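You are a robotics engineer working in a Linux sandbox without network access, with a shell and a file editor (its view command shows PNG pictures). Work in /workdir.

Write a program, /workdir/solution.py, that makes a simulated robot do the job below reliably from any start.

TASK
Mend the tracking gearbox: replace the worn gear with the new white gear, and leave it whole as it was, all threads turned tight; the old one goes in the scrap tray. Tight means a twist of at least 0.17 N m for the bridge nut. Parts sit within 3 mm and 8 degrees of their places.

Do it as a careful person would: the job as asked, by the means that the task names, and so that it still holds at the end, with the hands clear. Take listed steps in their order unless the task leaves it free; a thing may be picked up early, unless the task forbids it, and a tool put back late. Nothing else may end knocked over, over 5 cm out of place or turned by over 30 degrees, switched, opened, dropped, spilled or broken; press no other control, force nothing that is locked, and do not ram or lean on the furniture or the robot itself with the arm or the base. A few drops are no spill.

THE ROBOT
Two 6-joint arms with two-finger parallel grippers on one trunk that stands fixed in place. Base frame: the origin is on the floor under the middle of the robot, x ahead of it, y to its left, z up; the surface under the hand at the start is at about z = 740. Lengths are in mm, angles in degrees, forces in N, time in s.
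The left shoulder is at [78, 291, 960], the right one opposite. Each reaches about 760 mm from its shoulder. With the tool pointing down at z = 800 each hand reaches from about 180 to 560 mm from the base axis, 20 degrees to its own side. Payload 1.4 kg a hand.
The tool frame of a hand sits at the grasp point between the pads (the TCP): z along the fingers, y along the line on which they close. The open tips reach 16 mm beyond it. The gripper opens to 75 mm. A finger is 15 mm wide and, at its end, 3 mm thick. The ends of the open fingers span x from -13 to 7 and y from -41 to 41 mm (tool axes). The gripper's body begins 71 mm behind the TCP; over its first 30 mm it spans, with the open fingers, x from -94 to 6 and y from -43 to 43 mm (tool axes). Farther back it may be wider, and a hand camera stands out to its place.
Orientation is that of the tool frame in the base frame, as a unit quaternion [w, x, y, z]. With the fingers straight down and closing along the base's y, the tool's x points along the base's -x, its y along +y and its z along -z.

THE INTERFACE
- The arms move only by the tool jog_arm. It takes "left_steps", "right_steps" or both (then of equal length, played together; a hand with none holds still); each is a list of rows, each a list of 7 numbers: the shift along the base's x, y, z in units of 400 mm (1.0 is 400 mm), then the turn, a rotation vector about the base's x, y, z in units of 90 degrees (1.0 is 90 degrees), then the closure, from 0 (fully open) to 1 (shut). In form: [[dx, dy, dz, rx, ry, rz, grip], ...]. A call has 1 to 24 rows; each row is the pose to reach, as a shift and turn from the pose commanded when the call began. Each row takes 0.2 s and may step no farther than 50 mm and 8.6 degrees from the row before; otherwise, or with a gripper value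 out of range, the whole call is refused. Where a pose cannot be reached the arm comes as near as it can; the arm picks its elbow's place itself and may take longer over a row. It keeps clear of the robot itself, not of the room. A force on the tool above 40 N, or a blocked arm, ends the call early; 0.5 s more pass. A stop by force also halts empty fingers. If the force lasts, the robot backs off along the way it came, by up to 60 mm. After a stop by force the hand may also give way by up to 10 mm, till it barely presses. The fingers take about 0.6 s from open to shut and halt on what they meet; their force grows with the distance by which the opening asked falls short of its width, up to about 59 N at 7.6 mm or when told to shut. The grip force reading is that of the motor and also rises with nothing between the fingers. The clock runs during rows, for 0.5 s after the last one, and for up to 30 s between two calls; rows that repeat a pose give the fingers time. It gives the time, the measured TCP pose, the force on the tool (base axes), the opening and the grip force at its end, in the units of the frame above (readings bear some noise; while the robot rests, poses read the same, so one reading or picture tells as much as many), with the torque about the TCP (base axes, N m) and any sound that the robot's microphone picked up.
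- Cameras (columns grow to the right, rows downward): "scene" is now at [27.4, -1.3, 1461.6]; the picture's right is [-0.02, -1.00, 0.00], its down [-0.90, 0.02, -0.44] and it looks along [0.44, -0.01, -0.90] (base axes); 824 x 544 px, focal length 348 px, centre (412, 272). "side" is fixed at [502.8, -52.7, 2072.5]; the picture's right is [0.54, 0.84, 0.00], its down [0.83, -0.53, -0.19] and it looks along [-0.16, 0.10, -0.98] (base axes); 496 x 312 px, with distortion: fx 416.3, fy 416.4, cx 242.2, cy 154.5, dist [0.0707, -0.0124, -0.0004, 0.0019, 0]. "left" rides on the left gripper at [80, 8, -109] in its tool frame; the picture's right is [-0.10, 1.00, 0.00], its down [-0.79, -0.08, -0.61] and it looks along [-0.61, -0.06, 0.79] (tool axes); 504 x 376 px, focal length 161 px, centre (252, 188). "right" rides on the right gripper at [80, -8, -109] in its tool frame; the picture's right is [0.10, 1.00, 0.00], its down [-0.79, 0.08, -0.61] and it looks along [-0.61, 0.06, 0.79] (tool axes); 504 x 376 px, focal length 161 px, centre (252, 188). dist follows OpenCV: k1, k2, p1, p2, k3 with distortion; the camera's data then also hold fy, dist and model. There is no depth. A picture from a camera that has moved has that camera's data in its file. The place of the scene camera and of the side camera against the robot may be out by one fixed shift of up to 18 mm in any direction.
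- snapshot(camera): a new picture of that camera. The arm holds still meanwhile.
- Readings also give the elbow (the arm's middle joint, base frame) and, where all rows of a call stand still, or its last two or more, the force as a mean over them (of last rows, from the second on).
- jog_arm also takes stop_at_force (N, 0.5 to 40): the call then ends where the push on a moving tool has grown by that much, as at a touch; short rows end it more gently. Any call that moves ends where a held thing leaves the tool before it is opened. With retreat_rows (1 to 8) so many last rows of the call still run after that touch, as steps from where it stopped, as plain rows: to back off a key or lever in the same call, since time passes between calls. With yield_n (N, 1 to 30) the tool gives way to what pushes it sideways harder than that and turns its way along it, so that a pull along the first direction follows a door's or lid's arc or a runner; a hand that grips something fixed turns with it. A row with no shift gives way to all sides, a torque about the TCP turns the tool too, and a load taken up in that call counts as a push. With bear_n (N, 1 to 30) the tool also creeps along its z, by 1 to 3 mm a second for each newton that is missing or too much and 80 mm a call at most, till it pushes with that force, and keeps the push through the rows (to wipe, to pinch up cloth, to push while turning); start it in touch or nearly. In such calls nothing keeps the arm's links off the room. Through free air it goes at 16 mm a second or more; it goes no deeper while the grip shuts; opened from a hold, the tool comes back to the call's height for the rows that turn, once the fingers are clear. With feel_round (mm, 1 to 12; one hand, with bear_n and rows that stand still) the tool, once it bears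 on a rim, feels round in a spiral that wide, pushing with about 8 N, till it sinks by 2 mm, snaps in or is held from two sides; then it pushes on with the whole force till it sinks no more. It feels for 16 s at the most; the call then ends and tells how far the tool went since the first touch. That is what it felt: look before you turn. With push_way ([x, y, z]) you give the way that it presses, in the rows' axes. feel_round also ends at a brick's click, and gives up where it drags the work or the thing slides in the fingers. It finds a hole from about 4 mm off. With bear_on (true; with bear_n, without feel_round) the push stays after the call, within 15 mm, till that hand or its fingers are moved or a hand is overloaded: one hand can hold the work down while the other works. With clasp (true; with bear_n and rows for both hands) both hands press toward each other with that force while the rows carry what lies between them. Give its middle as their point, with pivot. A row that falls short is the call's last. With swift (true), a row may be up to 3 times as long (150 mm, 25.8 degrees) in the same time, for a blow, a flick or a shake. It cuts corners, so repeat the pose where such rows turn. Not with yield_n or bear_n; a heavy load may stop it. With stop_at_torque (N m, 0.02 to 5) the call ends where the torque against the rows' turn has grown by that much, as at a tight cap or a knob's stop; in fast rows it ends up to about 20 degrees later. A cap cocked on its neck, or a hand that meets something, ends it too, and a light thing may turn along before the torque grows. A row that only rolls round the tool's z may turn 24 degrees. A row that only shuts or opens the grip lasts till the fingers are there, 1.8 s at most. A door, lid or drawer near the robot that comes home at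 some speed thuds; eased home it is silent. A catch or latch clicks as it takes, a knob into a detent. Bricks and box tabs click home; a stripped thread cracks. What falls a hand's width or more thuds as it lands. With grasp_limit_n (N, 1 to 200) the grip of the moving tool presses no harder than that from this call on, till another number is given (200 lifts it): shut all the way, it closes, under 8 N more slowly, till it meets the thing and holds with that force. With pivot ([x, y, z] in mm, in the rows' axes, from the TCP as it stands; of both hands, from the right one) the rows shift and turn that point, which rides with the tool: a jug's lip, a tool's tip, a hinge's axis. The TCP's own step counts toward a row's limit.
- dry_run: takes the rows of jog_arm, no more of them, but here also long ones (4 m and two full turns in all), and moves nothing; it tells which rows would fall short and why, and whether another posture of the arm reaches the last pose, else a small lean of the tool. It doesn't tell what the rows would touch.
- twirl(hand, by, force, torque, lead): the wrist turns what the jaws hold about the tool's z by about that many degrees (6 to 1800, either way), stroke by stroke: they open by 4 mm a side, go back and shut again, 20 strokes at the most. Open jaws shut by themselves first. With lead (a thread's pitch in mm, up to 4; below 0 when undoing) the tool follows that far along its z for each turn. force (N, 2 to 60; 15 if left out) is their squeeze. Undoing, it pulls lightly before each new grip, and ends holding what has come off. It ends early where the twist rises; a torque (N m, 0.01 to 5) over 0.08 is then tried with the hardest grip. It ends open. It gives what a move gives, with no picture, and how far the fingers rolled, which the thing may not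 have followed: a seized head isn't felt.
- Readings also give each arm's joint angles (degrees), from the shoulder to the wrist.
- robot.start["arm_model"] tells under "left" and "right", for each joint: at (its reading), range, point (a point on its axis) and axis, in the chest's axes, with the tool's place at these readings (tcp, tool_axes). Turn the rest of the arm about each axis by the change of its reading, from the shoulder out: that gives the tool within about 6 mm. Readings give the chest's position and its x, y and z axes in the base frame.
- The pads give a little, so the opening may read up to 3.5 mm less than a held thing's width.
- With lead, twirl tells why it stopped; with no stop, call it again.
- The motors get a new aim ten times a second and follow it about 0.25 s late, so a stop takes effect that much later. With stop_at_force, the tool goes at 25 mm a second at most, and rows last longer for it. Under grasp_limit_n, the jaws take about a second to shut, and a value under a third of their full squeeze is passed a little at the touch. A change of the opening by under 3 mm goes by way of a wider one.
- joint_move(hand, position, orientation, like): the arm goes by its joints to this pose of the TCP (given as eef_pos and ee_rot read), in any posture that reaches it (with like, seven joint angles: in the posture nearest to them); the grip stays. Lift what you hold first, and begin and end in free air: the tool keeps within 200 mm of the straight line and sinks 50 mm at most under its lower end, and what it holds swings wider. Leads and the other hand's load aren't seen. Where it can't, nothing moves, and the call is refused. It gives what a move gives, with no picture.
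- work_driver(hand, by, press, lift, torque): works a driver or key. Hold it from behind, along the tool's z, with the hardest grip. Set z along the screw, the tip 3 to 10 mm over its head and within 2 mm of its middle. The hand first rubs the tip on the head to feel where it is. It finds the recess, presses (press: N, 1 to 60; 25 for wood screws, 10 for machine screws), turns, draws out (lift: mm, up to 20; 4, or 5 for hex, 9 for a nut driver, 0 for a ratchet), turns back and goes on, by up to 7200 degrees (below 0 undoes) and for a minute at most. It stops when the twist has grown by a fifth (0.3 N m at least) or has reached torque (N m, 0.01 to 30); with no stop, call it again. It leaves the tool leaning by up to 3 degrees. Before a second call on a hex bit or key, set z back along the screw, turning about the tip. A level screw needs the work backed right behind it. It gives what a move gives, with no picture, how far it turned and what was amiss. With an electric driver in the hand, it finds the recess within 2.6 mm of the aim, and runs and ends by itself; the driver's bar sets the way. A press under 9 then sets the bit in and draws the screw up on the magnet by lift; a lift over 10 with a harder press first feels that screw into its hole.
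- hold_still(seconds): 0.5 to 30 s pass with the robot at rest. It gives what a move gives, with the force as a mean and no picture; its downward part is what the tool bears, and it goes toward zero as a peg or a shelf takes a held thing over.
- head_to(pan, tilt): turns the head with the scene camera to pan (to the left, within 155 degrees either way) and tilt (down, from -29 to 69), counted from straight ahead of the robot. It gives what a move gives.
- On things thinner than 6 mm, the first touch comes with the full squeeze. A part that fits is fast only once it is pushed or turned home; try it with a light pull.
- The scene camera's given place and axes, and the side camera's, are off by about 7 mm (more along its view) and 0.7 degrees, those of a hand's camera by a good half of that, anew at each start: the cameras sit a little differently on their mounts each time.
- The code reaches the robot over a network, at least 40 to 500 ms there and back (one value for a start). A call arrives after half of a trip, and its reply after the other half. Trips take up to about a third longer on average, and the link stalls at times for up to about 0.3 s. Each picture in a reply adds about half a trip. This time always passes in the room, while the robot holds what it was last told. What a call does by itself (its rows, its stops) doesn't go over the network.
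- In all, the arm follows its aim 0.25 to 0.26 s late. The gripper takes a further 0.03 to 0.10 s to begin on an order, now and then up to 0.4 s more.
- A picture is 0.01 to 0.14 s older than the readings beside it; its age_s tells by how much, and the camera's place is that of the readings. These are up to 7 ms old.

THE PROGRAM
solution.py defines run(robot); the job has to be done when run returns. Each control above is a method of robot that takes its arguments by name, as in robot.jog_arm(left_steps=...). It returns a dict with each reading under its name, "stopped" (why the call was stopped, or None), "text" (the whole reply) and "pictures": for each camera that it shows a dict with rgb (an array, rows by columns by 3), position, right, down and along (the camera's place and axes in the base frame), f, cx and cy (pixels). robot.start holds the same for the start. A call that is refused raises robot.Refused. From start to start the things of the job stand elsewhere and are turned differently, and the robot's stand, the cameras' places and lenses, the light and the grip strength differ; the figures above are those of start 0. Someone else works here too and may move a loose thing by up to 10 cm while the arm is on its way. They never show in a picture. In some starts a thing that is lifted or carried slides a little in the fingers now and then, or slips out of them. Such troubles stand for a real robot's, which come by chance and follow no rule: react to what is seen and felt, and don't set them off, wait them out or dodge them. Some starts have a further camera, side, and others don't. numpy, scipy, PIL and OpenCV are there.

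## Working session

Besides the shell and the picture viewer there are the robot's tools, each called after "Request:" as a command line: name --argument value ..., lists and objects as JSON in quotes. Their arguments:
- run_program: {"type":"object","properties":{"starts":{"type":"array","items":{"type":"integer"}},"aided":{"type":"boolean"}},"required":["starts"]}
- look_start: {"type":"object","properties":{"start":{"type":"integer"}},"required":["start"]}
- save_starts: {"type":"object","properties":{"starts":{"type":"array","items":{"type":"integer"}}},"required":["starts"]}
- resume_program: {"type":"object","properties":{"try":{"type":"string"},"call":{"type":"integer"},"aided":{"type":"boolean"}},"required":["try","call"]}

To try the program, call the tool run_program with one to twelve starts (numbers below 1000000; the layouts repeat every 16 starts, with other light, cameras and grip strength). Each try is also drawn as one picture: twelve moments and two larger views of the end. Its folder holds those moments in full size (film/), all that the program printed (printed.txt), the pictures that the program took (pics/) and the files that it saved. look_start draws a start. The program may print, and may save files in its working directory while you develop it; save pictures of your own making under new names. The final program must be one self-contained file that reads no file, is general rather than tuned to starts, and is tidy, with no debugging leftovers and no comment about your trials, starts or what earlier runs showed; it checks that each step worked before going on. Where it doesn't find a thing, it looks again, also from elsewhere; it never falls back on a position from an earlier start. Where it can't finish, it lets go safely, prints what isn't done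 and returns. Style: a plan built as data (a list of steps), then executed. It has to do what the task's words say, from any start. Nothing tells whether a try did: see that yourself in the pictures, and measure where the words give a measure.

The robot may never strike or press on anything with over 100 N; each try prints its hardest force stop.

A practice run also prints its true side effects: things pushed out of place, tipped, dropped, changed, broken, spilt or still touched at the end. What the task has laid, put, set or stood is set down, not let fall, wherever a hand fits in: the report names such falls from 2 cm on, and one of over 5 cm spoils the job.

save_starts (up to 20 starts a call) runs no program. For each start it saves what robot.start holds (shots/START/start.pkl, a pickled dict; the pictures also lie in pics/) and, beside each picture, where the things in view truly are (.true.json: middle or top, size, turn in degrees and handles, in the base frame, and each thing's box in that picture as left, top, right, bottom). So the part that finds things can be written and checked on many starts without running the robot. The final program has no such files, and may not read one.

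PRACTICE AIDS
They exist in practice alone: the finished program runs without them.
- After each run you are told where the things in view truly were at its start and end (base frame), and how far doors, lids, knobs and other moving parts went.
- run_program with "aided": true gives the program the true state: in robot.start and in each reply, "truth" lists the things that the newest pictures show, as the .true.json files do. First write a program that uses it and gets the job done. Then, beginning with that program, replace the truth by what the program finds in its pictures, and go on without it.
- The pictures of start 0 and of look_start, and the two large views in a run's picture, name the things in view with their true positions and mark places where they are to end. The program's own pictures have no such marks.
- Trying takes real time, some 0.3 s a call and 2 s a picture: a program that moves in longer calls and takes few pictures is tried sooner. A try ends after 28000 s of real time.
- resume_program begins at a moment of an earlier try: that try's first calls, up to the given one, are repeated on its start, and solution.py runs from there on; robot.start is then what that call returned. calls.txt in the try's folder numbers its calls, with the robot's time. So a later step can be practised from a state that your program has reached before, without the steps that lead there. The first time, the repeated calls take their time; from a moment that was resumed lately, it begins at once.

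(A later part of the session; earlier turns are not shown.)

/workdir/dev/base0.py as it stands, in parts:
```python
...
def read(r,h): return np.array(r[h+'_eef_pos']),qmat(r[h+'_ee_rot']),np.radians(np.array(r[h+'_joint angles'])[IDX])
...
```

```bash
cd /workdir/dev; cat src/f_grips.py; ls ../runs | tail -30; cat t38.py
```

```text
# ---------------------------------------------------------------- choosing grips and spots

SLACK = 14.0  # how much wider than a part the fingers open round it
LEANS = (10, 18, 2, 26, -6, 34, 42)
ALL_LEANS = range(-175, 181, 5)


class Grip(namedtuple("Grip", "hand lean side", defaults=[None])):
    """A way to hold a part.

    lean: of the tool against the part's axis, about the closing line; side: the
    tool's yaw against a long part's. Both are in degrees, as are all yaws.
    """

    @property
    def on_rim(self):
        return abs(self.lean) > 50

    def width(self, kind):
        return 2 * kind.solids[0].a - 1 if self.on_rim else kind.width

    def pose(self, place, kind, yaw):
        """The tool's pose for holding the part at a place; the yaw counts only for a round part."""
        closing = -np.sign(self.side) * place[:3, 0] if self.side else pointing_down(yaw, 0)[:, 1]
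        axis, across = place[:3, 2], np.cross(closing, place[:3, 2])
        across /= np.linalg.norm(across)
        rotation = np.c_[across, np.cross(axis, across), axis] @ pointing_down(0, self.lean)
        if not self.on_rim:
            tips = apply(place, (0, 0, kind.tips + 5 * abs(np.sin(np.radians(self.lean)))))
            return pose(rotation, tips - rotation @ (1 - abs(self.lean) / 12, 0, TIP))
        target = pose(rotation, middle_of(place, kind.solids) - rotation @ (-1, 0, 10))
        tips = apply(target, [(-8, 0, TIP), (7, 0, TIP)])[:, 2].min()
        return shift(z=max(0, lowest(place, kind.solids) + 1 - tips)) @ target

    def yaws(self, place):
        """The tool's yaws worth trying at a place, each with its cost."""
        if self.side:
            return [(0, 0)]
        if abs(place[2, 2]) < 0.7:
            return [(0, np.degrees(np.arctan2(place[1, 2], place[0, 2])) + half) for half in (0, 180)]
        return [(0.06 * abs(aside), self.hand.bearing(place) + aside) for aside in sorted(range(-96, 97, 16), key=abs)]


# How a nut is turned: the grip and the tool's yaws at the ends and the middle of a stroke.
Swing = namedtuple("Swing", "grip low middle high")


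class Planner(Seeker):
    """Chooses hands, grips and spots on the board by reach and by clearance."""

    def awkwardness(self, name, grip, place, yaw):
        """The cost of holding a part so; infinite where the arm or the room forbids it."""
        hand, target = grip.hand, grip.pose(place, KINDS[name], yaw)
        room = self.room_for(hand, target) if target[2, 2] < -0.55 else 0
        if room <= 6:
            return np.inf
        shape = hand_points(grip.width(KINDS[name]) + SLACK)
        points = apply(target, shape)
        gap = clearance(points, self.obstacles([name]) + [(self.board, BEHIND_BOARD)])
        over_board = clearance(points - 8 * np.outer(shape[:, 2] < -50, UP), [(self.board, [BOARD, TABLE])])
        near_body = points[:, 0].min() < BODY_FRONT
        if gap < 2 or over_board < -3.5 or near_body and hand.meets_body(target):
            return np.inf
        return max(0, 22 - room) + 3 * max(0, 7 - gap) + 4 * near_body + 0.02 * hand.reach(place)

    def rate(self, name, grip, place):
        """The least cost of a grip on a part at the place, and the tool's yaw that gives it."""
        best = (np.inf, 0.0)
        for cost, yaw in grip.yaws(place):
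            if cost + 0.02 * grip.hand.reach(place) < best[0]:
                best = min(best, (cost + self.awkwardness(name, grip, place, yaw), yaw))
        return best

    def yaw_for(self, name, grip, place):
        cost, yaw = self.rate(name, grip, place)
        if cost == np.inf:
            raise Trouble(f"the {grip.hand.side} hand cannot hold the {name} there")
        return yaw

    def choose_grips(self, name, places, count=1, leans=LEANS):
        """The best grips that serve at all of the part's places, each with its cost."""
        found = []
        for lean in leans:
            for hand in self.hands:
                for side in (None,) if KINDS[name].solids[0].round else (-90, 90):
                    grip = Grip(hand, lean, side)
                    cost = 0.5 * abs(lean - LEANS[0]) + 3 * (hand is not self.hand) + 8 * self.snags[grip]
                    limit = found[-1][0] if len(found) == count else np.inf
                    for place in places:
                        cost += self.rate(name, grip, place)[0] if cost < limit else 0
                    if cost < limit:
                        found = sorted(found + [(cost, grip)], key=lambda item: item[0])[:count]
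        return found

    def choose_swing(self, name):
        """The swing that turns a nut through the longest stroke."""
        options, place = [], self.seat(name, THREAD)
        for hand in self.hands:
            bearing = hand.bearing(place)
            for lean in (8, 16, 24, 32):
                grip = Grip(hand, lean)

                def fits(aside):
                    return hand.room_at(grip.pose(shift(z=10) @ place, KINDS[name], bearing + aside)) > 10
                left, right = (next((aside - 10 for aside in range(0, 101, 10) if not fits(way * aside)), 100)
                               for way in (1, -1))
                swing = Swing(grip, bearing - right, bearing + (left - right) / 2, bearing + left)
                if left + right >= 70 and self.awkwardness(name, grip, place, swing.middle) < np.inf:
                    options.append((2 * lean - left - right + 0.1 * hand.reach(place), swing))
        if not options:
            raise Trouble(f"no hand can turn the {name}")
        return min(options, key=lambda option: option[0])[1]

    def free_spots(self, name):
        """Places on the board where the part would lie clear of everything and of the spots kept for others."""
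        solids, others, spots = KINDS[name].solids, self.obstacles([name]), []
        others += [(spot, KINDS[other].solids) for other, spot in self.kept.items() if other != name]
        shape = np.vstack([footprint(solids, 14) * (1, 1, 0) + height * UP for height in (5, 26)])
        for yaw in (0,) if solids[0].round else (0, -90, 90):
            for x in np.arange(BOARD.x - BOARD.a + 25, 100, 12):
                for y in np.arange(-280, 281, 20):
                    spot = self.board @ pose(turn(np.radians(yaw) * UP), (x, y, 0))
                    points = apply(spot, shape)
                    if inside(BOARD, self.board, points).min() > 6 and clearance(points, others) > 16:
                        spots.append(spot)
        return spots

    def choose_move(self, name, source, held_by=None, goal=None):
        """A grip for the part at its source (unless it is held) and a free spot that this grip serves too.

        With a goal, some grip must lead on from the spot to there.
        """
        spots, best = self.free_spots(name), (np.inf, None, None)
        for cost, grip in [(0, held_by)] if held_by else self.choose_grips(name, [source], 6):
            detours = [0.03 * np.linalg.norm(difference(spot, source if goal is None else goal) * (1, 1, 0, 0, 0, 60))
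                       + 0.06 * max(0, abs(grip.hand.reach(spot) - 340) - 60) for spot in spots]
            for k in np.argsort(detours)[:40]:
                total = 2 * cost + detours[k]
                total += self.rate(name, grip, spots[k])[0] if total + 7 < best[0] else np.inf
                if total < best[0] and (goal is None or self.choose_grips(name, [spots[k], goal])):
                    best = (total, grip, spots[k])
        return best[1:] if best[1] else self.choose_turn(name, source, held_by, spots)

    def keep_spot(self, name):
        """Keeps a spot free for a part of the gearbox."""
        self.kept[name] = self.choose_move(name, self.seat(name))[1]

    def turning_frame(self, name, hand, spots):
        """A spot, turned to a yaw, at which the hand can lean far both ways; or None."""
        best = (np.inf, None)
        for spot in sorted(spots, key=lambda spot: abs(hand.reach(spot) - 310))[:120:2]:
            for yaw in hand.bearing(spot) + np.array([-80, 80, -70, 70, -90, 90]):
                cost = self.awkwardness(name, Grip(hand, -40), spot, yaw)
                cost += self.awkwardness(name, Grip(hand, 45), spot, yaw) if cost < best[0] else 0
                if cost < best[0]:
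                    best = (cost, pose(turn(np.radians(yaw) * UP), spot[:3, 3]))
            if best[0] < 25:
                break
        return best[1]

    def choose_turn(self, name, source, held_by, spots):
        """For a round part that no ordinary grip stands up: another grip, and the most upright pose to lay it in."""
        solids = KINDS[name].solids
        grips = [held_by] if held_by else [grip for _, grip in self.choose_grips(name, [source], 40, ALL_LEANS)]
        hands = {grip.hand for grip in grips if solids[0].round}
        frames = {hand: self.turning_frame(name, hand, spots) for hand in hands}
        for rest, off, sign, grip in product((0, 90, 180), (0, -5, 5, -10, 10, -15), (1, -1), grips):
            frame = frames.get(grip.hand)
            if frame is not None:
                place = frame @ pose(turn((0, sign * np.radians(rest + off), 0)))
                place[2, 3] += frame[2, 3] - lowest(place, solids)
                if self.awkwardness(name, grip, place, np.degrees(heading(frame))) < np.inf:
                    return grip, place
        if not held_by:
            self.forget(name)
        raise Trouble(f"the {name} cannot be moved to a free spot")


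020_start59
020_start61
020_start62
020_start63
021_start100
021_start101
021_start102
021_start103
021_start104
021_start105
021_start106
021_start107
021_start108
021_start109
021_start110
021_start111
022_start107
022_start115
022_start123
022_start139
023_start107
023_start116
023_start123
023_start131
023_start132
023_start147
023_start155
023_start163
023_start171
023_start187
from show import *
run,a,b=sys.argv[1],int(sys.argv[2]),int(sys.argv[3])
L=load(run); s=None
for n,name,kw,r in L['log']:
    if name=='jog_arm': s='left' if 'left_steps' in kw else 'right'
    if a<=n<=b and name not in ('dry_run','snapshot'):
        q=r[s+'_ee_rot']; R=Rotation.from_quat(q[1:]+q[:1]).as_matrix()
        T=[(t['centre'],t['yaw'],t['tilt']) for t in r.get('truth') or [] if t['name']==(sys.argv[4] if len(sys.argv)>4 else 'bridge nut')]
        tip=np.array(r[s+'_eef_pos'])+R@[-1,0,15]
        print(n,name[:4],len(kw.get(s+'_steps',[])),'t%.1f'%r['time'],s[0],'tip',tip.round(1),'lean %.0f yaw %.0f'%(np.degrees(np.arccos(-R[2,2])),np.degrees(heading(R))),'F',np.array(r[s+'_force']).round(),'g',r[s+'_finger_gap'],np.array(r[s+'_joint angles'])[[0,1,3,4,5,6]].round(),T, r.get('stopped') or '')
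```

```bash
cd /workdir/runs; d=$(ls -d 023*155*); echo $d; ls $d; grep -n "MARK" $d/trace.txt | tail -12; awk '/MARK 13/,0' $d/trace.txt | cut -c1-260 | head -70
```

```text
023_start155
calls.txt
film
film.png
log.pkl
pics
printed.txt
solution.py
state_124.pkl
state_213.pkl
state_242.pkl
state_271.pkl
state_302.pkl
state_337.pkl
state_386.pkl
state_425.pkl
state_479.pkl
state_5.pkl
state_526.pkl
state_563.pkl
state_679.pkl
state_723.pkl
state_736.pkl
state_753.pkl
state_769.pkl
state_786.pkl
state_802.pkl
state_820.pkl
state_836.pkl
trace.txt
373:MARK 11 put the plate back: call 526, sim 940 s, real 1191 s
397:MARK 12 put the left nut on: call 563, sim 993 s, real 1247 s
492:MARK 13 screw the left nut tight: call 679, sim 1215 s, real 1598 s
519:MARK trouble: call 723, sim 1286 s, real 1724 s
526:MARK trouble: call 736, sim 1309 s, real 1762 s
533:MARK trouble: call 753, sim 1345 s, real 1806 s
540:MARK trouble: call 769, sim 1378 s, real 1843 s
547:MARK trouble: call 786, sim 1414 s, real 1879 s
554:MARK trouble: call 802, sim 1449 s, real 1920 s
561:MARK trouble: call 820, sim 1486 s, real 1961 s
568:MARK trouble: call 836, sim 1520 s, real 1995 s
569:MARK 14 put the right nut on: call 836, sim 1520 s, real 1995 s
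MARK 13 screw the left nut tight: call 679, sim 1215 s, real 1598 s
  685 true  88 0.81  [  5.3 -13.6  -0.4   0.6   0.4   1.8] R gap 37.4 Fz 2 Mz -0.03 | chassis moved [2. 1. 0.] yaw -1 tilt 0
  685 confirm right nut True 0.99 R gap 37.4 Fz 2 Mz -0.03 | true [-108 -201    7] yaw -53 tilt 0 err [ 2.5 -8.9  0.4] mytilt 0.0
  685 reach right nut [ -0.7  -0.4 -37.5  -0.3   0.1  -0.6] R gap 37.4 Fz 2 Mz -0.03 | true [-108 -201    7] yaw -53 tilt 0 err [ 2.5 -8.9  0.4] mytilt 0.0
  689 home [ 0.1 -0.4  0.4 -0.   0.1  0. ]
  690 true  0 0.0  [ 0. -0.  0. -0. -0. -0.] R gap 37.4 Fz 2 Mz 0.07 | chassis moved [2. 1. 0.] yaw -1 tilt 0
  690 confirm right nut True 0.97 R gap 37.4 Fz 2 Mz 0.07 | true [-108 -201    7] yaw -53 tilt 0 err [ 2.3 -9.2  0.4] mytilt 0.0
  690 reach right nut [-0.3  0.  -0.5  0.  -0.1 -0. ] R gap 37.4 Fz 2 Mz 0.07 | true [-108 -201    7] yaw -53 tilt 0 err [ 2.3 -9.2  0.4] mytilt 0.0
  695 hold right nut 0.97 [ 0.   0.  -0.1 -0.  -0.   0. ] 0.97 [ 0.8 -0.  -1.1 -0.   0.1  0. ] R gap 23.3 Fz -2 Mz -0.02 | true [-109 -201  125] yaw -54 tilt 0 err [ 2.6 -8.5  0.7] mytilt 0.3
  695 true  299 0.91  [ 0.1  3.2 -0.6  0.1  0.  -0.1] R gap 23.3 Fz -2 Mz -0.02 | chassis moved [2. 1. 0.] yaw -1 tilt 0
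  698 hold right nut 0.92 [ 0.  0. -0. -0. -0.  0.] 0.95 [ 1.1  0.  -1.4  0.   0.9  0. ] R gap 23.3 Fz 1 Mz -0.04 | true [   1 -101  116] yaw -33 tilt 1 err [ 1.4 -4.3  0.3] mytilt 0.5
  698 true  349 0.87  [-0.5  4.6  0.8 -0.3 -0.1 -0.4] R gap 23.3 Fz 1 Mz -0.04 | chassis moved [2. 1. 0.] yaw -1 tilt 0
  701 hold right nut 1.0 [ 0.  0. -0.  0.  0. -0.] 1.0 [ 0.8 -0.  -1.   0.   0.9 -0. ] R gap 23.3 Fz 0 Mz -0.03 | true [  -3 -103   97] yaw -32 tilt 1 err [ 1.8 -1.6  1.3] mytilt 0.6
  701 true  380 0.95  [-0.8  2.1  0.1 -0.3  0.1  0.1] R gap 23.3 Fz 0 Mz -0.03 | chassis moved [2. 1. 0.] yaw -1 tilt 0
  703 home [-0.4 -0.8 -9.6 -0.1  0.5 -0.2]
  705 home [-0.9 -0.1  3.8  0.2  0.1 -0. ]
  708 home [ 0.5 -0.2  1.9 -0.  -0.2  0.1]
  710 home [-0.4  0.1  2.2  0.1 -0.1  0.1]
  713 home [ 0.3  0.1 -0.9 -0.  -0.   0. ]
  713 aimed right nut R gap 23.3 Fz 0 Mz 0.00 | true [   0 -104   99] yaw -32 tilt 1 err [ 0.3 -0.9  0.5] mytilt 0.0
  714 slide right nut 6.0 12.6 [ 0.8  0.4  6.6  0.1 -0.2 -0. ] lead 0 R gap 23.3 Fz 4 Mz 0.03 | true [   1 -103   98] yaw -32 tilt 1 err [ 0.1 -1.5 -1. ] mytilt 0.2
  716 slide right nut 6.0 12.35 [ 1.   2.2  6.3  0.1 -0.5  0.2] lead 0 R gap 23.3 Fz 1 Mz 0.03 | true [   2 -103   98] yaw -32 tilt 1 err [-0.6  0.3 -1.3] mytilt 0.5
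  718 slide right nut 6.0 9.4 [ 5.6  4.1  3.3  0.7 -1.4  0.1] lead 0 R gap 23.3 Fz 2 Mz -0.02 | true [   7 -100   94] yaw -32 tilt 2 err [-0.8 -0.7 -0.2] mytilt 1.6
  719 slide right nut 3.0 8.99 [ 5.7  3.1  5.8  0.9 -1.5 -0. ] lead 0 R gap 23.3 Fz 0 Mz -0.04 | true [   7 -100   94] yaw -32 tilt 3 err [-0.7 -1.7 -0.6] mytilt 1.8
  723 true  457 0.8  [ 0.7  0.1  0.9 -0.  -0.4  0.4] R gap 37.2 Fz -1 Mz 0.04 | chassis moved [1. 0. 0.] yaw -1 tilt 0
  723 on pin right nut 0.0 [-0.  -0.   3.5 -0.   0.  -0. ] R gap 37.2 Fz -1 Mz 0.04 | true [ 127 -102    7] yaw -149 tilt 180 err [-127.    -3.    83.4] mytilt 0.0
TROUBLE 723 Trouble('the right nut is not on its pin')
MARK trouble: call 723, sim 1286 s, real 1724 s
  728 review  395 0.91 [ 1.1  0.6 -0.1 -0.  -0.  -1.1] L gap 51.8 Fz 1 Mz 0.01 | chassis moved [1. 0. 0.] yaw -1 tilt 0
  732 true  320 0.88  [-2.6 -0.8  0.4 -0.3  0.1  0. ] R gap 74.9 Fz 2 Mz -0.04 | chassis moved [1. 0. 0.] yaw -1 tilt 0
  732 hunt right nut span 400 score 1.37 rival 1.16 | true [ 127 -102    7] yaw -149 tilt 180 err [1.6 1.  0.4] mytilt 180.0
  736 true  255 0.92  [-0.2  3.9 -0.4 -0.   0.3  0.4] R gap 74.9 Fz 0 Mz 0.01 | chassis moved [1. 0. 0.] yaw -1 tilt 0
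  736 hunt right nut span 70 score 1.93 rival 1.10 | true [ 127 -102    7] yaw -149 tilt 180 err [2.5 2.3 0.3] mytilt 180.0
TROUBLE 736 Trouble('the right nut cannot be moved to a free spot')
MARK trouble: call 736, sim 1309 s, real 1762 s
  743 review  398 0.92 [ 1.1  0.5 -0.  -0.  -0.  -1.1] L gap 51.8 Fz 1 Mz 0.01 | chassis moved [1. 0. 0.] yaw -1 tilt 0
  747 true  461 0.9  [ 0.9 -0.2  0.4 -0.  -0.2 -0.2] R gap 74.9 Fz 0 Mz -0.03 | chassis moved [1. 0. 0.] yaw -1 tilt 0
  747 hunt right nut span 400 score 1.46 rival 1.20 | true [ 127 -102    7] yaw -149 tilt 180 err [2.5 2.8 0.3] mytilt 180.0
  753 true  247 0.93  [ 0.6 -0.4  0.1 -0.1  0.2  0. ] R gap 74.9 Fz 1 Mz -0.01 | chassis moved [1. 0. 0.] yaw -1 tilt 0
  753 hunt right nut span 70 score 1.87 rival 1.11 | true [ 127 -102    7] yaw -149 tilt 180 err [2.1 2.6 0.3] mytilt 180.0
TROUBLE 753 Trouble('the right nut cannot be moved to a free spot')
MARK trouble: call 753, sim 1345 s, real 1806 s
  759 review  392 0.91 [ 1.1  0.5 -0.  -0.  -0.  -1.1] L gap 51.8 Fz 1 Mz 0.01 | chassis moved [1. 0. 0.] yaw -1 tilt 0
  763 true  477 0.94  [ 0.9 -0.9  0.4 -0.1 -0.1 -0.2] R gap 74.9 Fz -1 Mz 0.05 | chassis moved [1. 0. 0.] yaw -1 tilt 0
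  763 hunt right nut span 400 score 1.56 rival 1.07 | true [ 127 -102    7] yaw -149 tilt 180 err [2.6 2.9 0.3] mytilt 180.0
  769 true  253 0.95  [ 0.3  0.  -0.2 -0.1  0.2 -0. ] R gap 74.9 Fz 1 Mz -0.01 | chassis moved [1. 0. 0.] yaw -1 tilt 0
  769 hunt right nut span 70 score 1.78 rival 1.15 | true [ 127 -102    7] yaw -149 tilt 180 err [1.7 2.6 0.6] mytilt 180.0
TROUBLE 769 Trouble('the right nut cannot be moved to a free spot')
MARK trouble: call 769, sim 1378 s, real 1843 s
  776 review  397 0.92 [ 1.1  0.6 -0.1 -0.  -0.  -1.1] L gap 51.8 Fz 1 Mz 0.01 | chassis moved [1. 0. 0.] yaw -1 tilt 0
  780 true  462 0.9  [ 0.   0.1  0.   0.  -0.  -0.1] R gap 74.9 Fz -1 Mz -0.01 | chassis moved [1. 0. 0.] yaw -1 tilt 0
  780 hunt right nut span 400 score 1.61 rival 1.23 | true [ 127 -102    7] yaw -149 tilt 180 err [2.8 2.5 0.5] mytilt 180.0
  786 true  253 0.95  [ 0.4 -0.3 -0.  -0.1  0.2  0. ] R gap 74.9 Fz 2 Mz 0.04 | chassis moved [1. 0. 0.] yaw -1 tilt 0
  786 hunt right nut span 70 score 1.82 rival 1.04 | true [ 127 -102    7] yaw -149 tilt 180 err [2.1 3.  0.4] mytilt 180.0
TROUBLE 786 Trouble('the right nut cannot be moved to a free spot')
MARK trouble: call 786, sim 1414 s, real 1879 s
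  792 review  396 0.92 [ 1.1  0.6 -0.  -0.  -0.  -1. ] L gap 51.8 Fz 1 Mz 0.01 | chassis moved [1. 0. 0.] yaw -1 tilt 0
  796 true  471 0.92  [ 0.7 -1.3 -0.1 -0.1 -0.1 -0.2] R gap 74.9 Fz 1 Mz 0.00 | chassis moved [1. 0. 0.] yaw -1 tilt 0
  796 hunt right nut span 400 score 1.54 rival 1.29 | true [ 127 -102    7] yaw -149 tilt 180 err [2.7 3.1 0.3] mytilt 180.0
  802 true  253 0.94  [ 0.   0.5 -0.1 -0.1  0.1  0. ] R gap 74.9 Fz 2 Mz -0.05 | chassis moved [1. 0. 0.] yaw -1 tilt 0
  802 hunt right nut span 70 score 1.83 rival 0.93 | true [ 127 -102    7] yaw -149 tilt 180 err [1.7 2.3 0.5] mytilt 180.0
TROUBLE 802 Trouble('the right nut cannot be moved to a free spot')
MARK trouble: call 802, sim 1449 s, real 1920 s
  809 review  397 0.92 [ 1.1  0.5 -0.  -0.  -0.  -1.1] L gap 51.8 Fz 1 Mz 0.01 | chassis moved [1. 0. 0.] yaw -1 tilt 0
  813 true  472 0.92  [ 0.2 -0.6  0.1 -0.  -0.1 -0.2] R gap 74.9 Fz 1 Mz -0.07 | chassis moved [1. 0. 0.] yaw -1 tilt 0
  813 hunt right nut span 400 score 1.38 rival 1.03 | true [ 127 -102    7] yaw -149 tilt 180 err [2.6 2.7 0.4] mytilt 180.0
  820 true  255 0.93  [-0.2  0.8  0.1 -0.1  0.1  0.2] R gap 74.9 Fz 2 Mz 0.01 | chassis moved [1. 0. 0.] yaw -1 tilt 0
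  820 hunt right nut span 70 score 1.90 rival 1.07 | true [ 127 -102    7] yaw -149 tilt 180 err [2.1 2.3 0.3] mytilt 180.0
TROUBLE 820 Trouble('the right nut cannot be moved to a free spot')
MARK trouble: call 820, sim 1486 s, real 1961 s
```

```bash
cd /workdir/dev; cat > t47.py <<'E'
import re,glob,sys,numpy as np
rows=[]
for f in sorted(glob.glob('../runs/0[12][0-9]_*/trace.txt')):
    run=f.split('/')[2]
    if run[:3] not in sys.argv[1].split(','): continue
    L=open(f).read().split('\n'); cur=None
    for l in L:
        m=re.match(r'\s+(\d+) aimed (\w+ ?\w*?) [LR] gap.*err (\[.*?\])',l)
        if m: cur=dict(run=run,call=m.group(1),name=m.group(2),err=m.group(3),sl=[]); rows.append(cur); continue
        if cur is None: continue
        m=re.match(r'\s+(\d+) slide (\w+ ?\w*?) (-?[\d.]+) (-?[\d.]+) (\[.*?\])?.*Fz (-?\d+)',l)
        if m:
            v=np.array(m.group(5)[1:-1].split(),float) if m.group(5) else np.zeros(6)
            cur['sl'].append((float(m.group(3)),float(m.group(4)),np.hypot(*v[:2]),int(m.group(6))))
        elif ' on pin ' in l: cur['end']=l.split('|')[0].split('on pin')[1][:48]; cur=None
        elif 'TROUBLE' in l: cur['end']=l; cur=None
for r in rows:
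    if len(sys.argv)>2 and sys.argv[2] not in r['name']: continue
    print(r['run'][:3],r['run'][9:],r['call'],r['name'][:5],r['err'],' '.join('%.0f:%.1f/%.1f/%d'%s for s in r['sl']),'' if 'end' in r else 'RETRY', r.get('end','').split('[')[0].split()[-1:] )
E
python3 t47.py 020,023 nut
```

```text
020 49 496 left  [1.3 1.4 0.7] 6:6.4/0.9/0 3:6.2/1.0/4  ['1.0']
020 49 645 right [ 0.5 -0.   0.2] 6:5.8/0.9/2 3:5.7/0.9/4  ['1.0']
020 50 455 left  [ 0.3  1.2 -0.7] 6:9.0/0.8/2 3:5.8/1.3/1  ['0.72']
020 50 597 right [0.6 0.2 0.1] 6:6.9/0.5/-1 3:6.0/0.7/4  ['0.98']
020 51 564 left  [-1.9  0.9 -0. ] 6:7.3/0.6/1 3:5.9/0.5/1  ['0.89']
020 51 705 right [ 2.2 -0.   0.6] 6:6.4/0.8/4 3:6.6/0.5/4  ['0.89']
020 52 483 left  [-0.8  0.8 -0.9] 6:10.6/0.4/2 6:5.6/0.9/0 3:5.3/0.5/2  ['0.7']
020 52 630 right [1.3 1.2 0.7] 6:13.7/1.3/6 6:13.6/2.2/2 6:13.7/2.8/4 22:22.4/1.0/-2 RETRY []
020 52 643 right [ 1.4 -0.3 -0. ] 6:8.9/0.4/0 3:6.4/0.8/2  ['0.74']
020 54 437 left  [ 0.9  0.7 -0.2] 6:5.6/0.7/1 3:5.6/0.4/3  ['1.0']
020 54 584 right [0.1 0.2 0.9] 6:8.3/0.4/1 3:6.5/0.4/2  ['0.98']
020 55 428 left  [-1.3  0.6 -0. ] 6:6.0/1.3/2 3:5.7/0.4/5  ['1.0']
020 55 578 right [ 0.2 -0.6  0. ] 6:6.2/0.2/1 3:5.9/0.2/3  ['0.97']
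020 56 469 left  [-0.9  0.5  0.3] 6:8.0/0.4/1 3:5.9/0.6/5  ['1.0']
020 56 608 right [-0.2 -0.8  0.3] 6:6.1/0.5/1 3:5.9/0.3/3  ['0.73']
020 57 474 left  [-0.4  0.9 -0.8] 6:5.8/0.2/2 3:5.7/0.3/4  ['0.95']
020 57 603 right [ 0.1  0.6 -0.6] 6:7.0/0.1/1 3:5.2/0.9/2  ['0.98']
020 59 588 left  [-0.9  0.1  0.2] 6:8.8/0.4/2 3:5.6/0.4/4  ['1.0']
020 59 748 right [ 1.9 -0.1  0.1] 6:9.0/0.6/0 3:8.5/0.6/0  ['0.99']
020 61 536 left  [ 0.6  0.  -0.8] 6:8.0/0.7/2 3:5.6/0.7/3  ['0.91']
020 61 680 right [-0.4  0.7 -0.9] 6:6.8/0.4/1 3:5.4/0.7/2  ['0.98']
020 62 474 left  [ 2.8 -1.  -0.6] 6:7.2/1.0/2 3:6.1/1.2/3  ['1.0']
020 62 618 right [-1.5 -0.7  0.2] 6:13.5/1.8/5 6:13.3/1.5/5 6:13.3/4.6/2 22:24.3/2.3/0 RETRY []
020 62 639 right [-1.8 -0.3 -0.4] 6:8.4/0.8/3 3:6.0/0.3/3  ['1.0']
020 63 433 left  [0.8 0.2 0.1] 6:6.9/0.8/2 3:5.4/0.3/2  ['1.0']
020 63 586 right [-0.1 -0.3  0.4] 6:6.3/0.5/2 3:6.1/0.6/5  ['1.0']
023 107 546 left  [0.6 0.2 0.2] 6:6.0/0.7/1 3:5.9/0.8/3  ['1.0']
023 107 717 right [1.8 0.3 0.4] 6:10.7/1.4/1 6:7.2/1.1/1 3:6.4/0.8/4  ['1.0']
023 116 454 left  [-0.9 -1.   0.1] 6:6.7/1.2/1 3:5.5/1.4/4  ['1.0']
023 116 601 right [ 0.8 -1.   0.5] 6:9.7/1.1/2 6:6.5/1.3/-1 3:5.9/0.5/1  ['0.98']
023 123 630 left  [-1.4 -0.7 -0.3] 6:8.7/0.9/0 3:5.5/0.5/3  ['0.82']
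023 123 780 right [ 2.5 -1.5 -0.4] 6:7.4/0.3/1 3:5.9/0.6/2  ['0.98']
023 131 665 left  [-1.2  0.  -0.4] 6:12.5/0.2/6 6:12.9/2.1/6 6:6.5/2.9/0 3:6.1/2.7/5  ['1.0']
023 131 823 right [0.  2.8 1.8] 6:15.3/0.2/5 6:15.0/3.6/5 6:16.1/2.2/1 22:28.8/2.7/-3 22:16.4/1.8/-2  ["hand')"]
023 131 889 right [1.9 0.3 0.3] 6:12.3/0.6/2 6:13.5/3.0/4 6:13.0/5.5/2 22:27.6/4.3/-1 RETRY []
023 131 908 right [0.9 0.2 0.4] 6:9.4/0.8/1 3:7.0/1.5/2  ['0.95']
023 132 601 left  [ 0.2 -0.3  0. ] 6:12.8/0.8/6 6:6.8/1.3/1 3:6.1/1.4/3  ['1.0']
023 132 745 right [ 0.2  0.9 -0.6] 6:6.0/0.4/0 3:5.8/0.4/3  ['1.0']
023 147 501 left  [-1.6  0.5  0.1] 6:9.8/0.7/2 6:7.5/0.2/0 3:6.4/0.1/2  ['1.0']
023 147 653 right [-0.1  0.8  1.3] 6:7.3/1.3/1 3:6.8/1.0/-1  ['0.78']
023 155 557 left  [-0.3 -0.1 -0.6] 6:5.6/1.9/1 3:5.8/1.4/2  ['1.0']
023 155 713 right [ 0.3 -0.9  0.5] 6:12.6/0.9/4 6:12.3/2.4/1 6:9.4/6.9/2 3:9.0/6.5/0  ['0.0']
023 163 522 left  [0.6 0.2 0.5] 6:6.0/0.8/0 3:5.8/1.0/-2  ['0.96']
023 163 698 right [-2.6 -2.8  1.2] 6:13.7/3.4/2 6:11.3/5.7/1 6:10.6/5.9/2 22:19.1/1.1/-2 RETRY []
023 163 709 right [-3.3 -2.2  3. ] 6:12.8/5.6/1 6:12.1/5.8/3 6:12.4/5.7/3 22:19.0/0.8/-2 RETRY []
023 163 720 right [-2.8 -2.   4.6] 6:15.2/5.3/2 6:13.1/5.6/2 6:12.6/6.8/1 22:20.9/1.6/-1 RETRY []
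023 163 740 right [-4.6 -5.2  2. ] 6:11.4/2.1/1 6:10.9/3.3/1 6:11.3/4.6/4 22:19.6/1.4/-2 RETRY []
023 163 760 right [-4.8 -4.9  4.2] 6:12.8/3.8/4 6:12.5/3.3/2 6:12.7/6.4/3 22:16.2/1.5/-2 RETRY []
023 163 778 right [-6.1 -6.   2.5] 6:11.4/1.9/2 6:11.5/2.8/3 6:11.6/3.7/2 22:19.9/0.7/-2 RETRY []
023 163 799 right [-6.6 -7.7  3.2] 6:11.6/2.7/2 6:8.3/3.8/0 3:4.6/3.2/1  ['0.48']
023 163 864 right [ 0.9 -1.   0.1] 6:10.9/0.5/1 6:12.5/2.1/1 6:8.0/0.7/-2 3:5.6/0.7/1  ['1.0']
023 171 570 left  [ 0.5 -1.  -0.9] 6:7.9/0.0/2 3:5.4/0.4/3  ['1.0']
023 171 726 right [ 1.  -0.7 -1.2] 6:7.5/0.7/1 3:4.9/1.6/0  ['0.96']
023 187 567 left  [-1.3 -0.1 -0.4] 6:6.1/1.0/1 3:6.0/0.4/4  ['0.88']
023 187 727 right [ 1.9 -1.4 -0.4] 6:9.3/1.5/1 3:6.0/0.8/2  ['0.97']
```

```bash
cd /workdir/runs; awk '/MARK 13/,0' 023_start163/trace.txt | cut -c1-230 | sed -e 's/R gap/g/' | head -62
```

```text
MARK 13 screw the left nut tight: call 639, sim 1101 s, real 1399 s
  644 true  120 0.54  [ 0.1 -1.9  0.6  0.2  0.3  0.8] g 37.8 Fz 2 Mz -0.05 | chassis moved [2. 1. 0.] yaw -1 tilt 0
  644 confirm right nut False 0.0 g 37.8 Fz 2 Mz -0.05 | true [ -11 -191    7] yaw -60 tilt 0 err [-95.3   9.5   0.4] mytilt 0.0
TROUBLE 644 Trouble('the right nut is not where it was')
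MARK trouble: call 644, sim 1112 s, real 1412 s
  650 review  403 0.93 [ 2.5  1.1  0.   0.   0.  -0.3] L gap 51.9 Fz 2 Mz -0.02 | chassis moved [2. 1. 0.] yaw -1 tilt 0
  653 true  193 0.88  [ 0.2 -0.9 -0.3 -0.1 -0.   0.6] g 74.9 Fz -0 Mz -0.01 | chassis moved [2. 1. 0.] yaw -1 tilt 0
  653 hunt right nut span 400 score 1.68 rival 1.47 | true [ -11 -191    7] yaw -60 tilt 0 err [ 1.4 -0.6  0.4] mytilt 0.0
  656 true  227 0.78  [0.5 0.8 0.5 0.1 0.  0.2] g 74.9 Fz 0 Mz 0.01 | chassis moved [2. 1. 0.] yaw -1 tilt 0
  656 hunt right nut span 70 score 2.02 rival 1.34 | true [ -11 -191    7] yaw -60 tilt 0 err [1.3 0.1 0.3] mytilt 0.0
  662 true  252 0.6  [-0.5 -0.9  0.5  0.   0.2  0.1] g 37.8 Fz 2 Mz -0.02 | chassis moved [2. 1. 0.] yaw -1 tilt 0
  662 confirm right nut True 0.8 g 37.8 Fz 2 Mz -0.02 | true [ -11 -191    7] yaw -60 tilt 0 err [ 1.4 -0.   0.5] mytilt 0.0
  662 reach right nut [  0.4   0.6 -35.7  -0.1  -0.2   0.3] g 37.8 Fz 2 Mz -0.02 | true [ -11 -191    7] yaw -60 tilt 0 err [ 1.4 -0.   0.5] mytilt 0.0
  666 home [-0.5 -0.   0.3 -0.1 -0.2 -0.2]
  667 true  195 0.63  [ 1.7 -1.1  0.6 -0.1  0.4  0.3] g 37.8 Fz 1 Mz 0.05 | chassis moved [2. 1. 0.] yaw -1 tilt 0
  667 confirm right nut True 0.69 g 37.8 Fz 1 Mz 0.05 | true [ -11 -191    7] yaw -60 tilt 0 err [-0.4 -0.6 -0.1] mytilt 0.0
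  667 reach right nut [-2.2 -0.4 -1.2  0.1  0.2  0.1] g 37.8 Fz 1 Mz 0.05 | true [ -11 -191    7] yaw -60 tilt 0 err [-0.4 -0.6 -0.1] mytilt 0.0
  669 home [-0.1  0.   0.   0.2  0.1  0.4]
  670 true  172 0.6  [-0.3  0.9  0.2 -0.1  0.3  0.2] g 37.8 Fz 3 Mz 0.02 | chassis moved [2. 1. 0.] yaw -1 tilt 0
  670 confirm right nut True 0.62 g 37.8 Fz 3 Mz 0.02 | true [ -11 -191    7] yaw -60 tilt 0 err [-1.7 -2.6 -0.2] mytilt 0.0
  670 reach right nut [-1.3 -2.  -0.  -0.1 -0.1 -0.4] g 37.8 Fz 3 Mz 0.02 | true [ -11 -191    7] yaw -60 tilt 0 err [-1.7 -2.6 -0.2] mytilt 0.0
  672 home [-0.2  0.2 -0.2 -0.2 -0.2 -0. ]
  673 true  168 0.58  [ 0.2 -0.7  0.6 -0.1  0.2  0.3] g 37.8 Fz 2 Mz 0.02 | chassis moved [2. 1. 0.] yaw -1 tilt 0
  673 confirm right nut True 0.75 g 37.8 Fz 2 Mz 0.02 | true [ -11 -191    7] yaw -60 tilt 0 err [-2.7 -2.7  0. ] mytilt 0.0
  673 reach right nut [-0.8 -0.3  0.4  0.1  0.1  0. ] g 37.8 Fz 2 Mz 0.02 | true [ -11 -191    7] yaw -60 tilt 0 err [-2.7 -2.7  0. ] mytilt 0.0
  677 hold right nut 0.53 [ 0.1 -0.   0.  -0.   0.   0. ] 0.0 [-1.6 -0.  -0.9 -0.   4.4  0. ] g 23.4 Fz -2 Mz -0.03 | true [ -12 -191  126] yaw -60 tilt 1 err [-2.7 -2.  -0.7] mytilt 0.7
  677 true  413 0.84  [-0.9 -1.1 -0.3  0.2  0.1 -0.1] g 23.4 Fz -2 Mz -0.03 | chassis moved [2. 1. 0.] yaw -1 tilt 0
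  683 hold right nut 0.53 [-2.4 -0.  -0.2 -0.  -0.   0. ] 0.0 [-1.9 -0.  -1.4  0.   2.2 -0. ] g 23.4 Fz -0 Mz -0.04 | true [   2 -102  113] yaw -36 tilt 0 err [-3.6 -5.  -0.5] mytilt 0.2
  683 true  429 0.91  [-0.2  0.1 -0.   0.  -0.2 -0.1] g 23.4 Fz -0 Mz -0.04 | chassis moved [2. 1. 0.] yaw -1 tilt 0
  686 hold right nut 0.6 [-2.4  0.  -0.2 -0.  -0.   0. ] 0.0 [-2.  -0.  -1.3 -0.   2.1  0. ] g 23.4 Fz 1 Mz -0.05 | true [   2 -103  103] yaw -36 tilt 0 err [-2.3 -2.8  0.8] mytilt 0.0
  686 true  401 0.87  [-0.4  0.1  0.1 -0.  -0.1  0. ] g 23.4 Fz 1 Mz -0.05 | chassis moved [2. 1. 0.] yaw -1 tilt 0
  689 home [ 0.3 -1.1 -0.4 -0.1  0.3 -0.2]
  691 home [ 0.   0.1 -1.7  0.1  0.1 -0.1]
  694 home [-0.7 -0.5 -1.7 -0.1  0.   0. ]
  696 home [ 0.4  0.3  1.4 -0.  -0.1  0.1]
  698 home [-0.6  0.2  0.8  0.1  0.1  0. ]
  698 aimed right nut g 23.4 Fz 1 Mz 0.04 | true [   2 -102  100] yaw -36 tilt 0 err [-2.6 -2.8  1.2] mytilt 0.1
  699 slide right nut 6.0 13.73 [ 3.1  1.3  7.5  0.5 -0.9 -0. ] lead 0 g 23.4 Fz 2 Mz 0.02 | true [   5 -100   98] yaw -36 tilt 1 err [-2.3 -3.5  0.1] mytilt 1.0
  701 slide right nut 6.0 11.35 [ 3.8  4.2  5.1  0.9 -1.3  0.1] lead 0 g 23.0 Fz 1 Mz -0.02 | true [  6 -97  95] yaw -35 tilt 1 err [-2.6 -3.4  0.7] mytilt 1.6
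  703 slide right nut 6.0 10.62 [ 5.2  2.8  4.4  0.6 -1.4 -0.1] lead 0 g 23.0 Fz 2 Mz -0.05 | true [  7 -98  94] yaw -36 tilt 1 err [-2.1 -3.9  1. ] mytilt 1.5
  704 slide right nut 22.0 19.13 [ 0.   1.1 -2.9 -0.1  0.1  0.1] lead 0 g 23.0 Fz -2 Mz 0.02 | true [  7 -98 100] yaw -36 tilt 1 err [-2.1 -2.8  3.5] mytilt 1.4
  707 hold right nut 0.47 [ 2.3 -0.   0.2 -0.   0.2  0. ] 0.0 [ 2.4 -0.   0.1 -0.   2.4 -0. ] g 23.0 Fz -0 Mz -0.06 | true [   3 -100   98] yaw -35 tilt 0 err [-1.9 -4.   3.2] mytilt 0.5
  707 true  388 0.85  [-0.7  0.5 -0.3 -0.  -0.2  0.1] g 23.0 Fz -0 Mz -0.06 | chassis moved [2. 1. 0.] yaw -1 tilt 0
  709 home [-0.3 -0.3  0.6  0.1  0.1  0.1]
  709 aimed right nut g 23.0 Fz 1 Mz 0.07 | true [   3 -103   98] yaw -36 tilt 0 err [-3.3 -2.2  3. ] mytilt 0.1
  710 slide right nut 6.0 12.76 [ 5.1  2.2  6.4  0.9 -1.4 -0.1] lead 0 g 23.0 Fz 1 Mz 0.03 | true [   8 -100   94] yaw -36 tilt 1 err [-3.1 -3.   3.2] mytilt 1.6
  712 slide right nut 6.0 12.08 [ 4.1  4.1  5.8  0.7 -1.2  0.3] lead 0 g 23.0 Fz 3 Mz 0.02 | true [  7 -98  94] yaw -35 tilt 1 err [-3.1 -3.   2.5] mytilt 1.3
  714 slide right nut 6.0 12.39 [ 4.9  3.   6.1  0.5 -1.4 -0.1] lead 0 g 23.0 Fz 3 Mz -0.04 | true [   8 -100   94] yaw -36 tilt 1 err [-3.3 -2.3  2.8] mytilt 1.4
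  715 slide right nut 22.0 18.96 [-0.1  0.8 -3.  -0.2  0.1 -0.1] lead 0 g 23.0 Fz -2 Mz 0.03 | true [   8 -100   99] yaw -36 tilt 1 err [-3.4 -1.4  4.4] mytilt 1.2
  718 hold right nut 0.47 [ 3.  -0.   0.3 -0.   0.2  0. ] 0.0 [ 3.  -0.   0.4 -0.   2.3  0. ] g 23.0 Fz -1 Mz -0.01 | true [   3 -102   98] yaw -35 tilt 0 err [-2.4 -3.5  3.3] mytilt 0.3
  718 true  367 0.81  [-0.2  0.   0.4 -0.  -0.1 -0.1] g 23.0 Fz -1 Mz -0.01 | chassis moved [2. 1. 0.] yaw -1 tilt 0
  720 home [ 0.1 -0.   1.2  0.1 -0.  -0.1]
  720 aimed right nut g 23.0 Fz 1 Mz 0.04 | true [   3 -104   97] yaw -35 tilt 0 err [-2.8 -2.   4.6] mytilt 0.1
  721 slide right nut 6.0 15.22 [ 4.5  2.8  8.9  0.7 -1.3  0. ] lead 0 g 23.0 Fz 2 Mz 0.07 | true [   8 -101   96] yaw -35 tilt 1 err [-3.2 -2.2  3.6] mytilt 1.7
  723 slide right nut 6.0 13.06 [ 4.1  3.8  6.8  0.6 -1.1  0.1] lead 0 g 23.0 Fz 2 Mz 0.08 | true [  7 -99  94] yaw -35 tilt 1 err [-2.6 -3.2  3.5] mytilt 1.4
  725 slide right nut 6.0 12.58 [ 6.2  2.7  6.3  0.7 -1.3 -0.3] lead 0 g 23.0 Fz 1 Mz -0.04 | true [   9 -100   94] yaw -36 tilt 1 err [-2.4 -3.3  3. ] mytilt 1.6
  726 slide right nut 22.0 20.94 [-0.   1.6 -1.  -0.2  0.2  0. ] lead 0 g 23.0 Fz -1 Mz 0.02 | true [  10 -100  101] yaw -36 tilt 1 err [-3.4 -1.7  4.3] mytilt 1.4
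  729 hold right nut 0.57 [ 3.3 -0.   0.3 -0.   0.2 -0. ] 0.0 [ 3.2 -0.   0.7 -0.   2.5  0. ] g 23.0 Fz 1 Mz -0.03 | true [   6 -102   97] yaw -35 tilt 0 err [-3.2 -2.8  5. ] mytilt 0.4
  729 true  397 0.87  [ 0.2 -0.5 -0.1  0.  -0.  -0.1] g 23.0 Fz 1 Mz -0.03 | chassis moved [2. 1. 0.] yaw -1 tilt 0
  731 home [-0.6 -1.6 -0.5 -0.4  0.2 -0.2]
  733 home [-1.2  0.2  0.  -0.   0.3 -0.2]
  736 home [ 1.1  1.2 -1.5  0.  -0.2  0.4]
```

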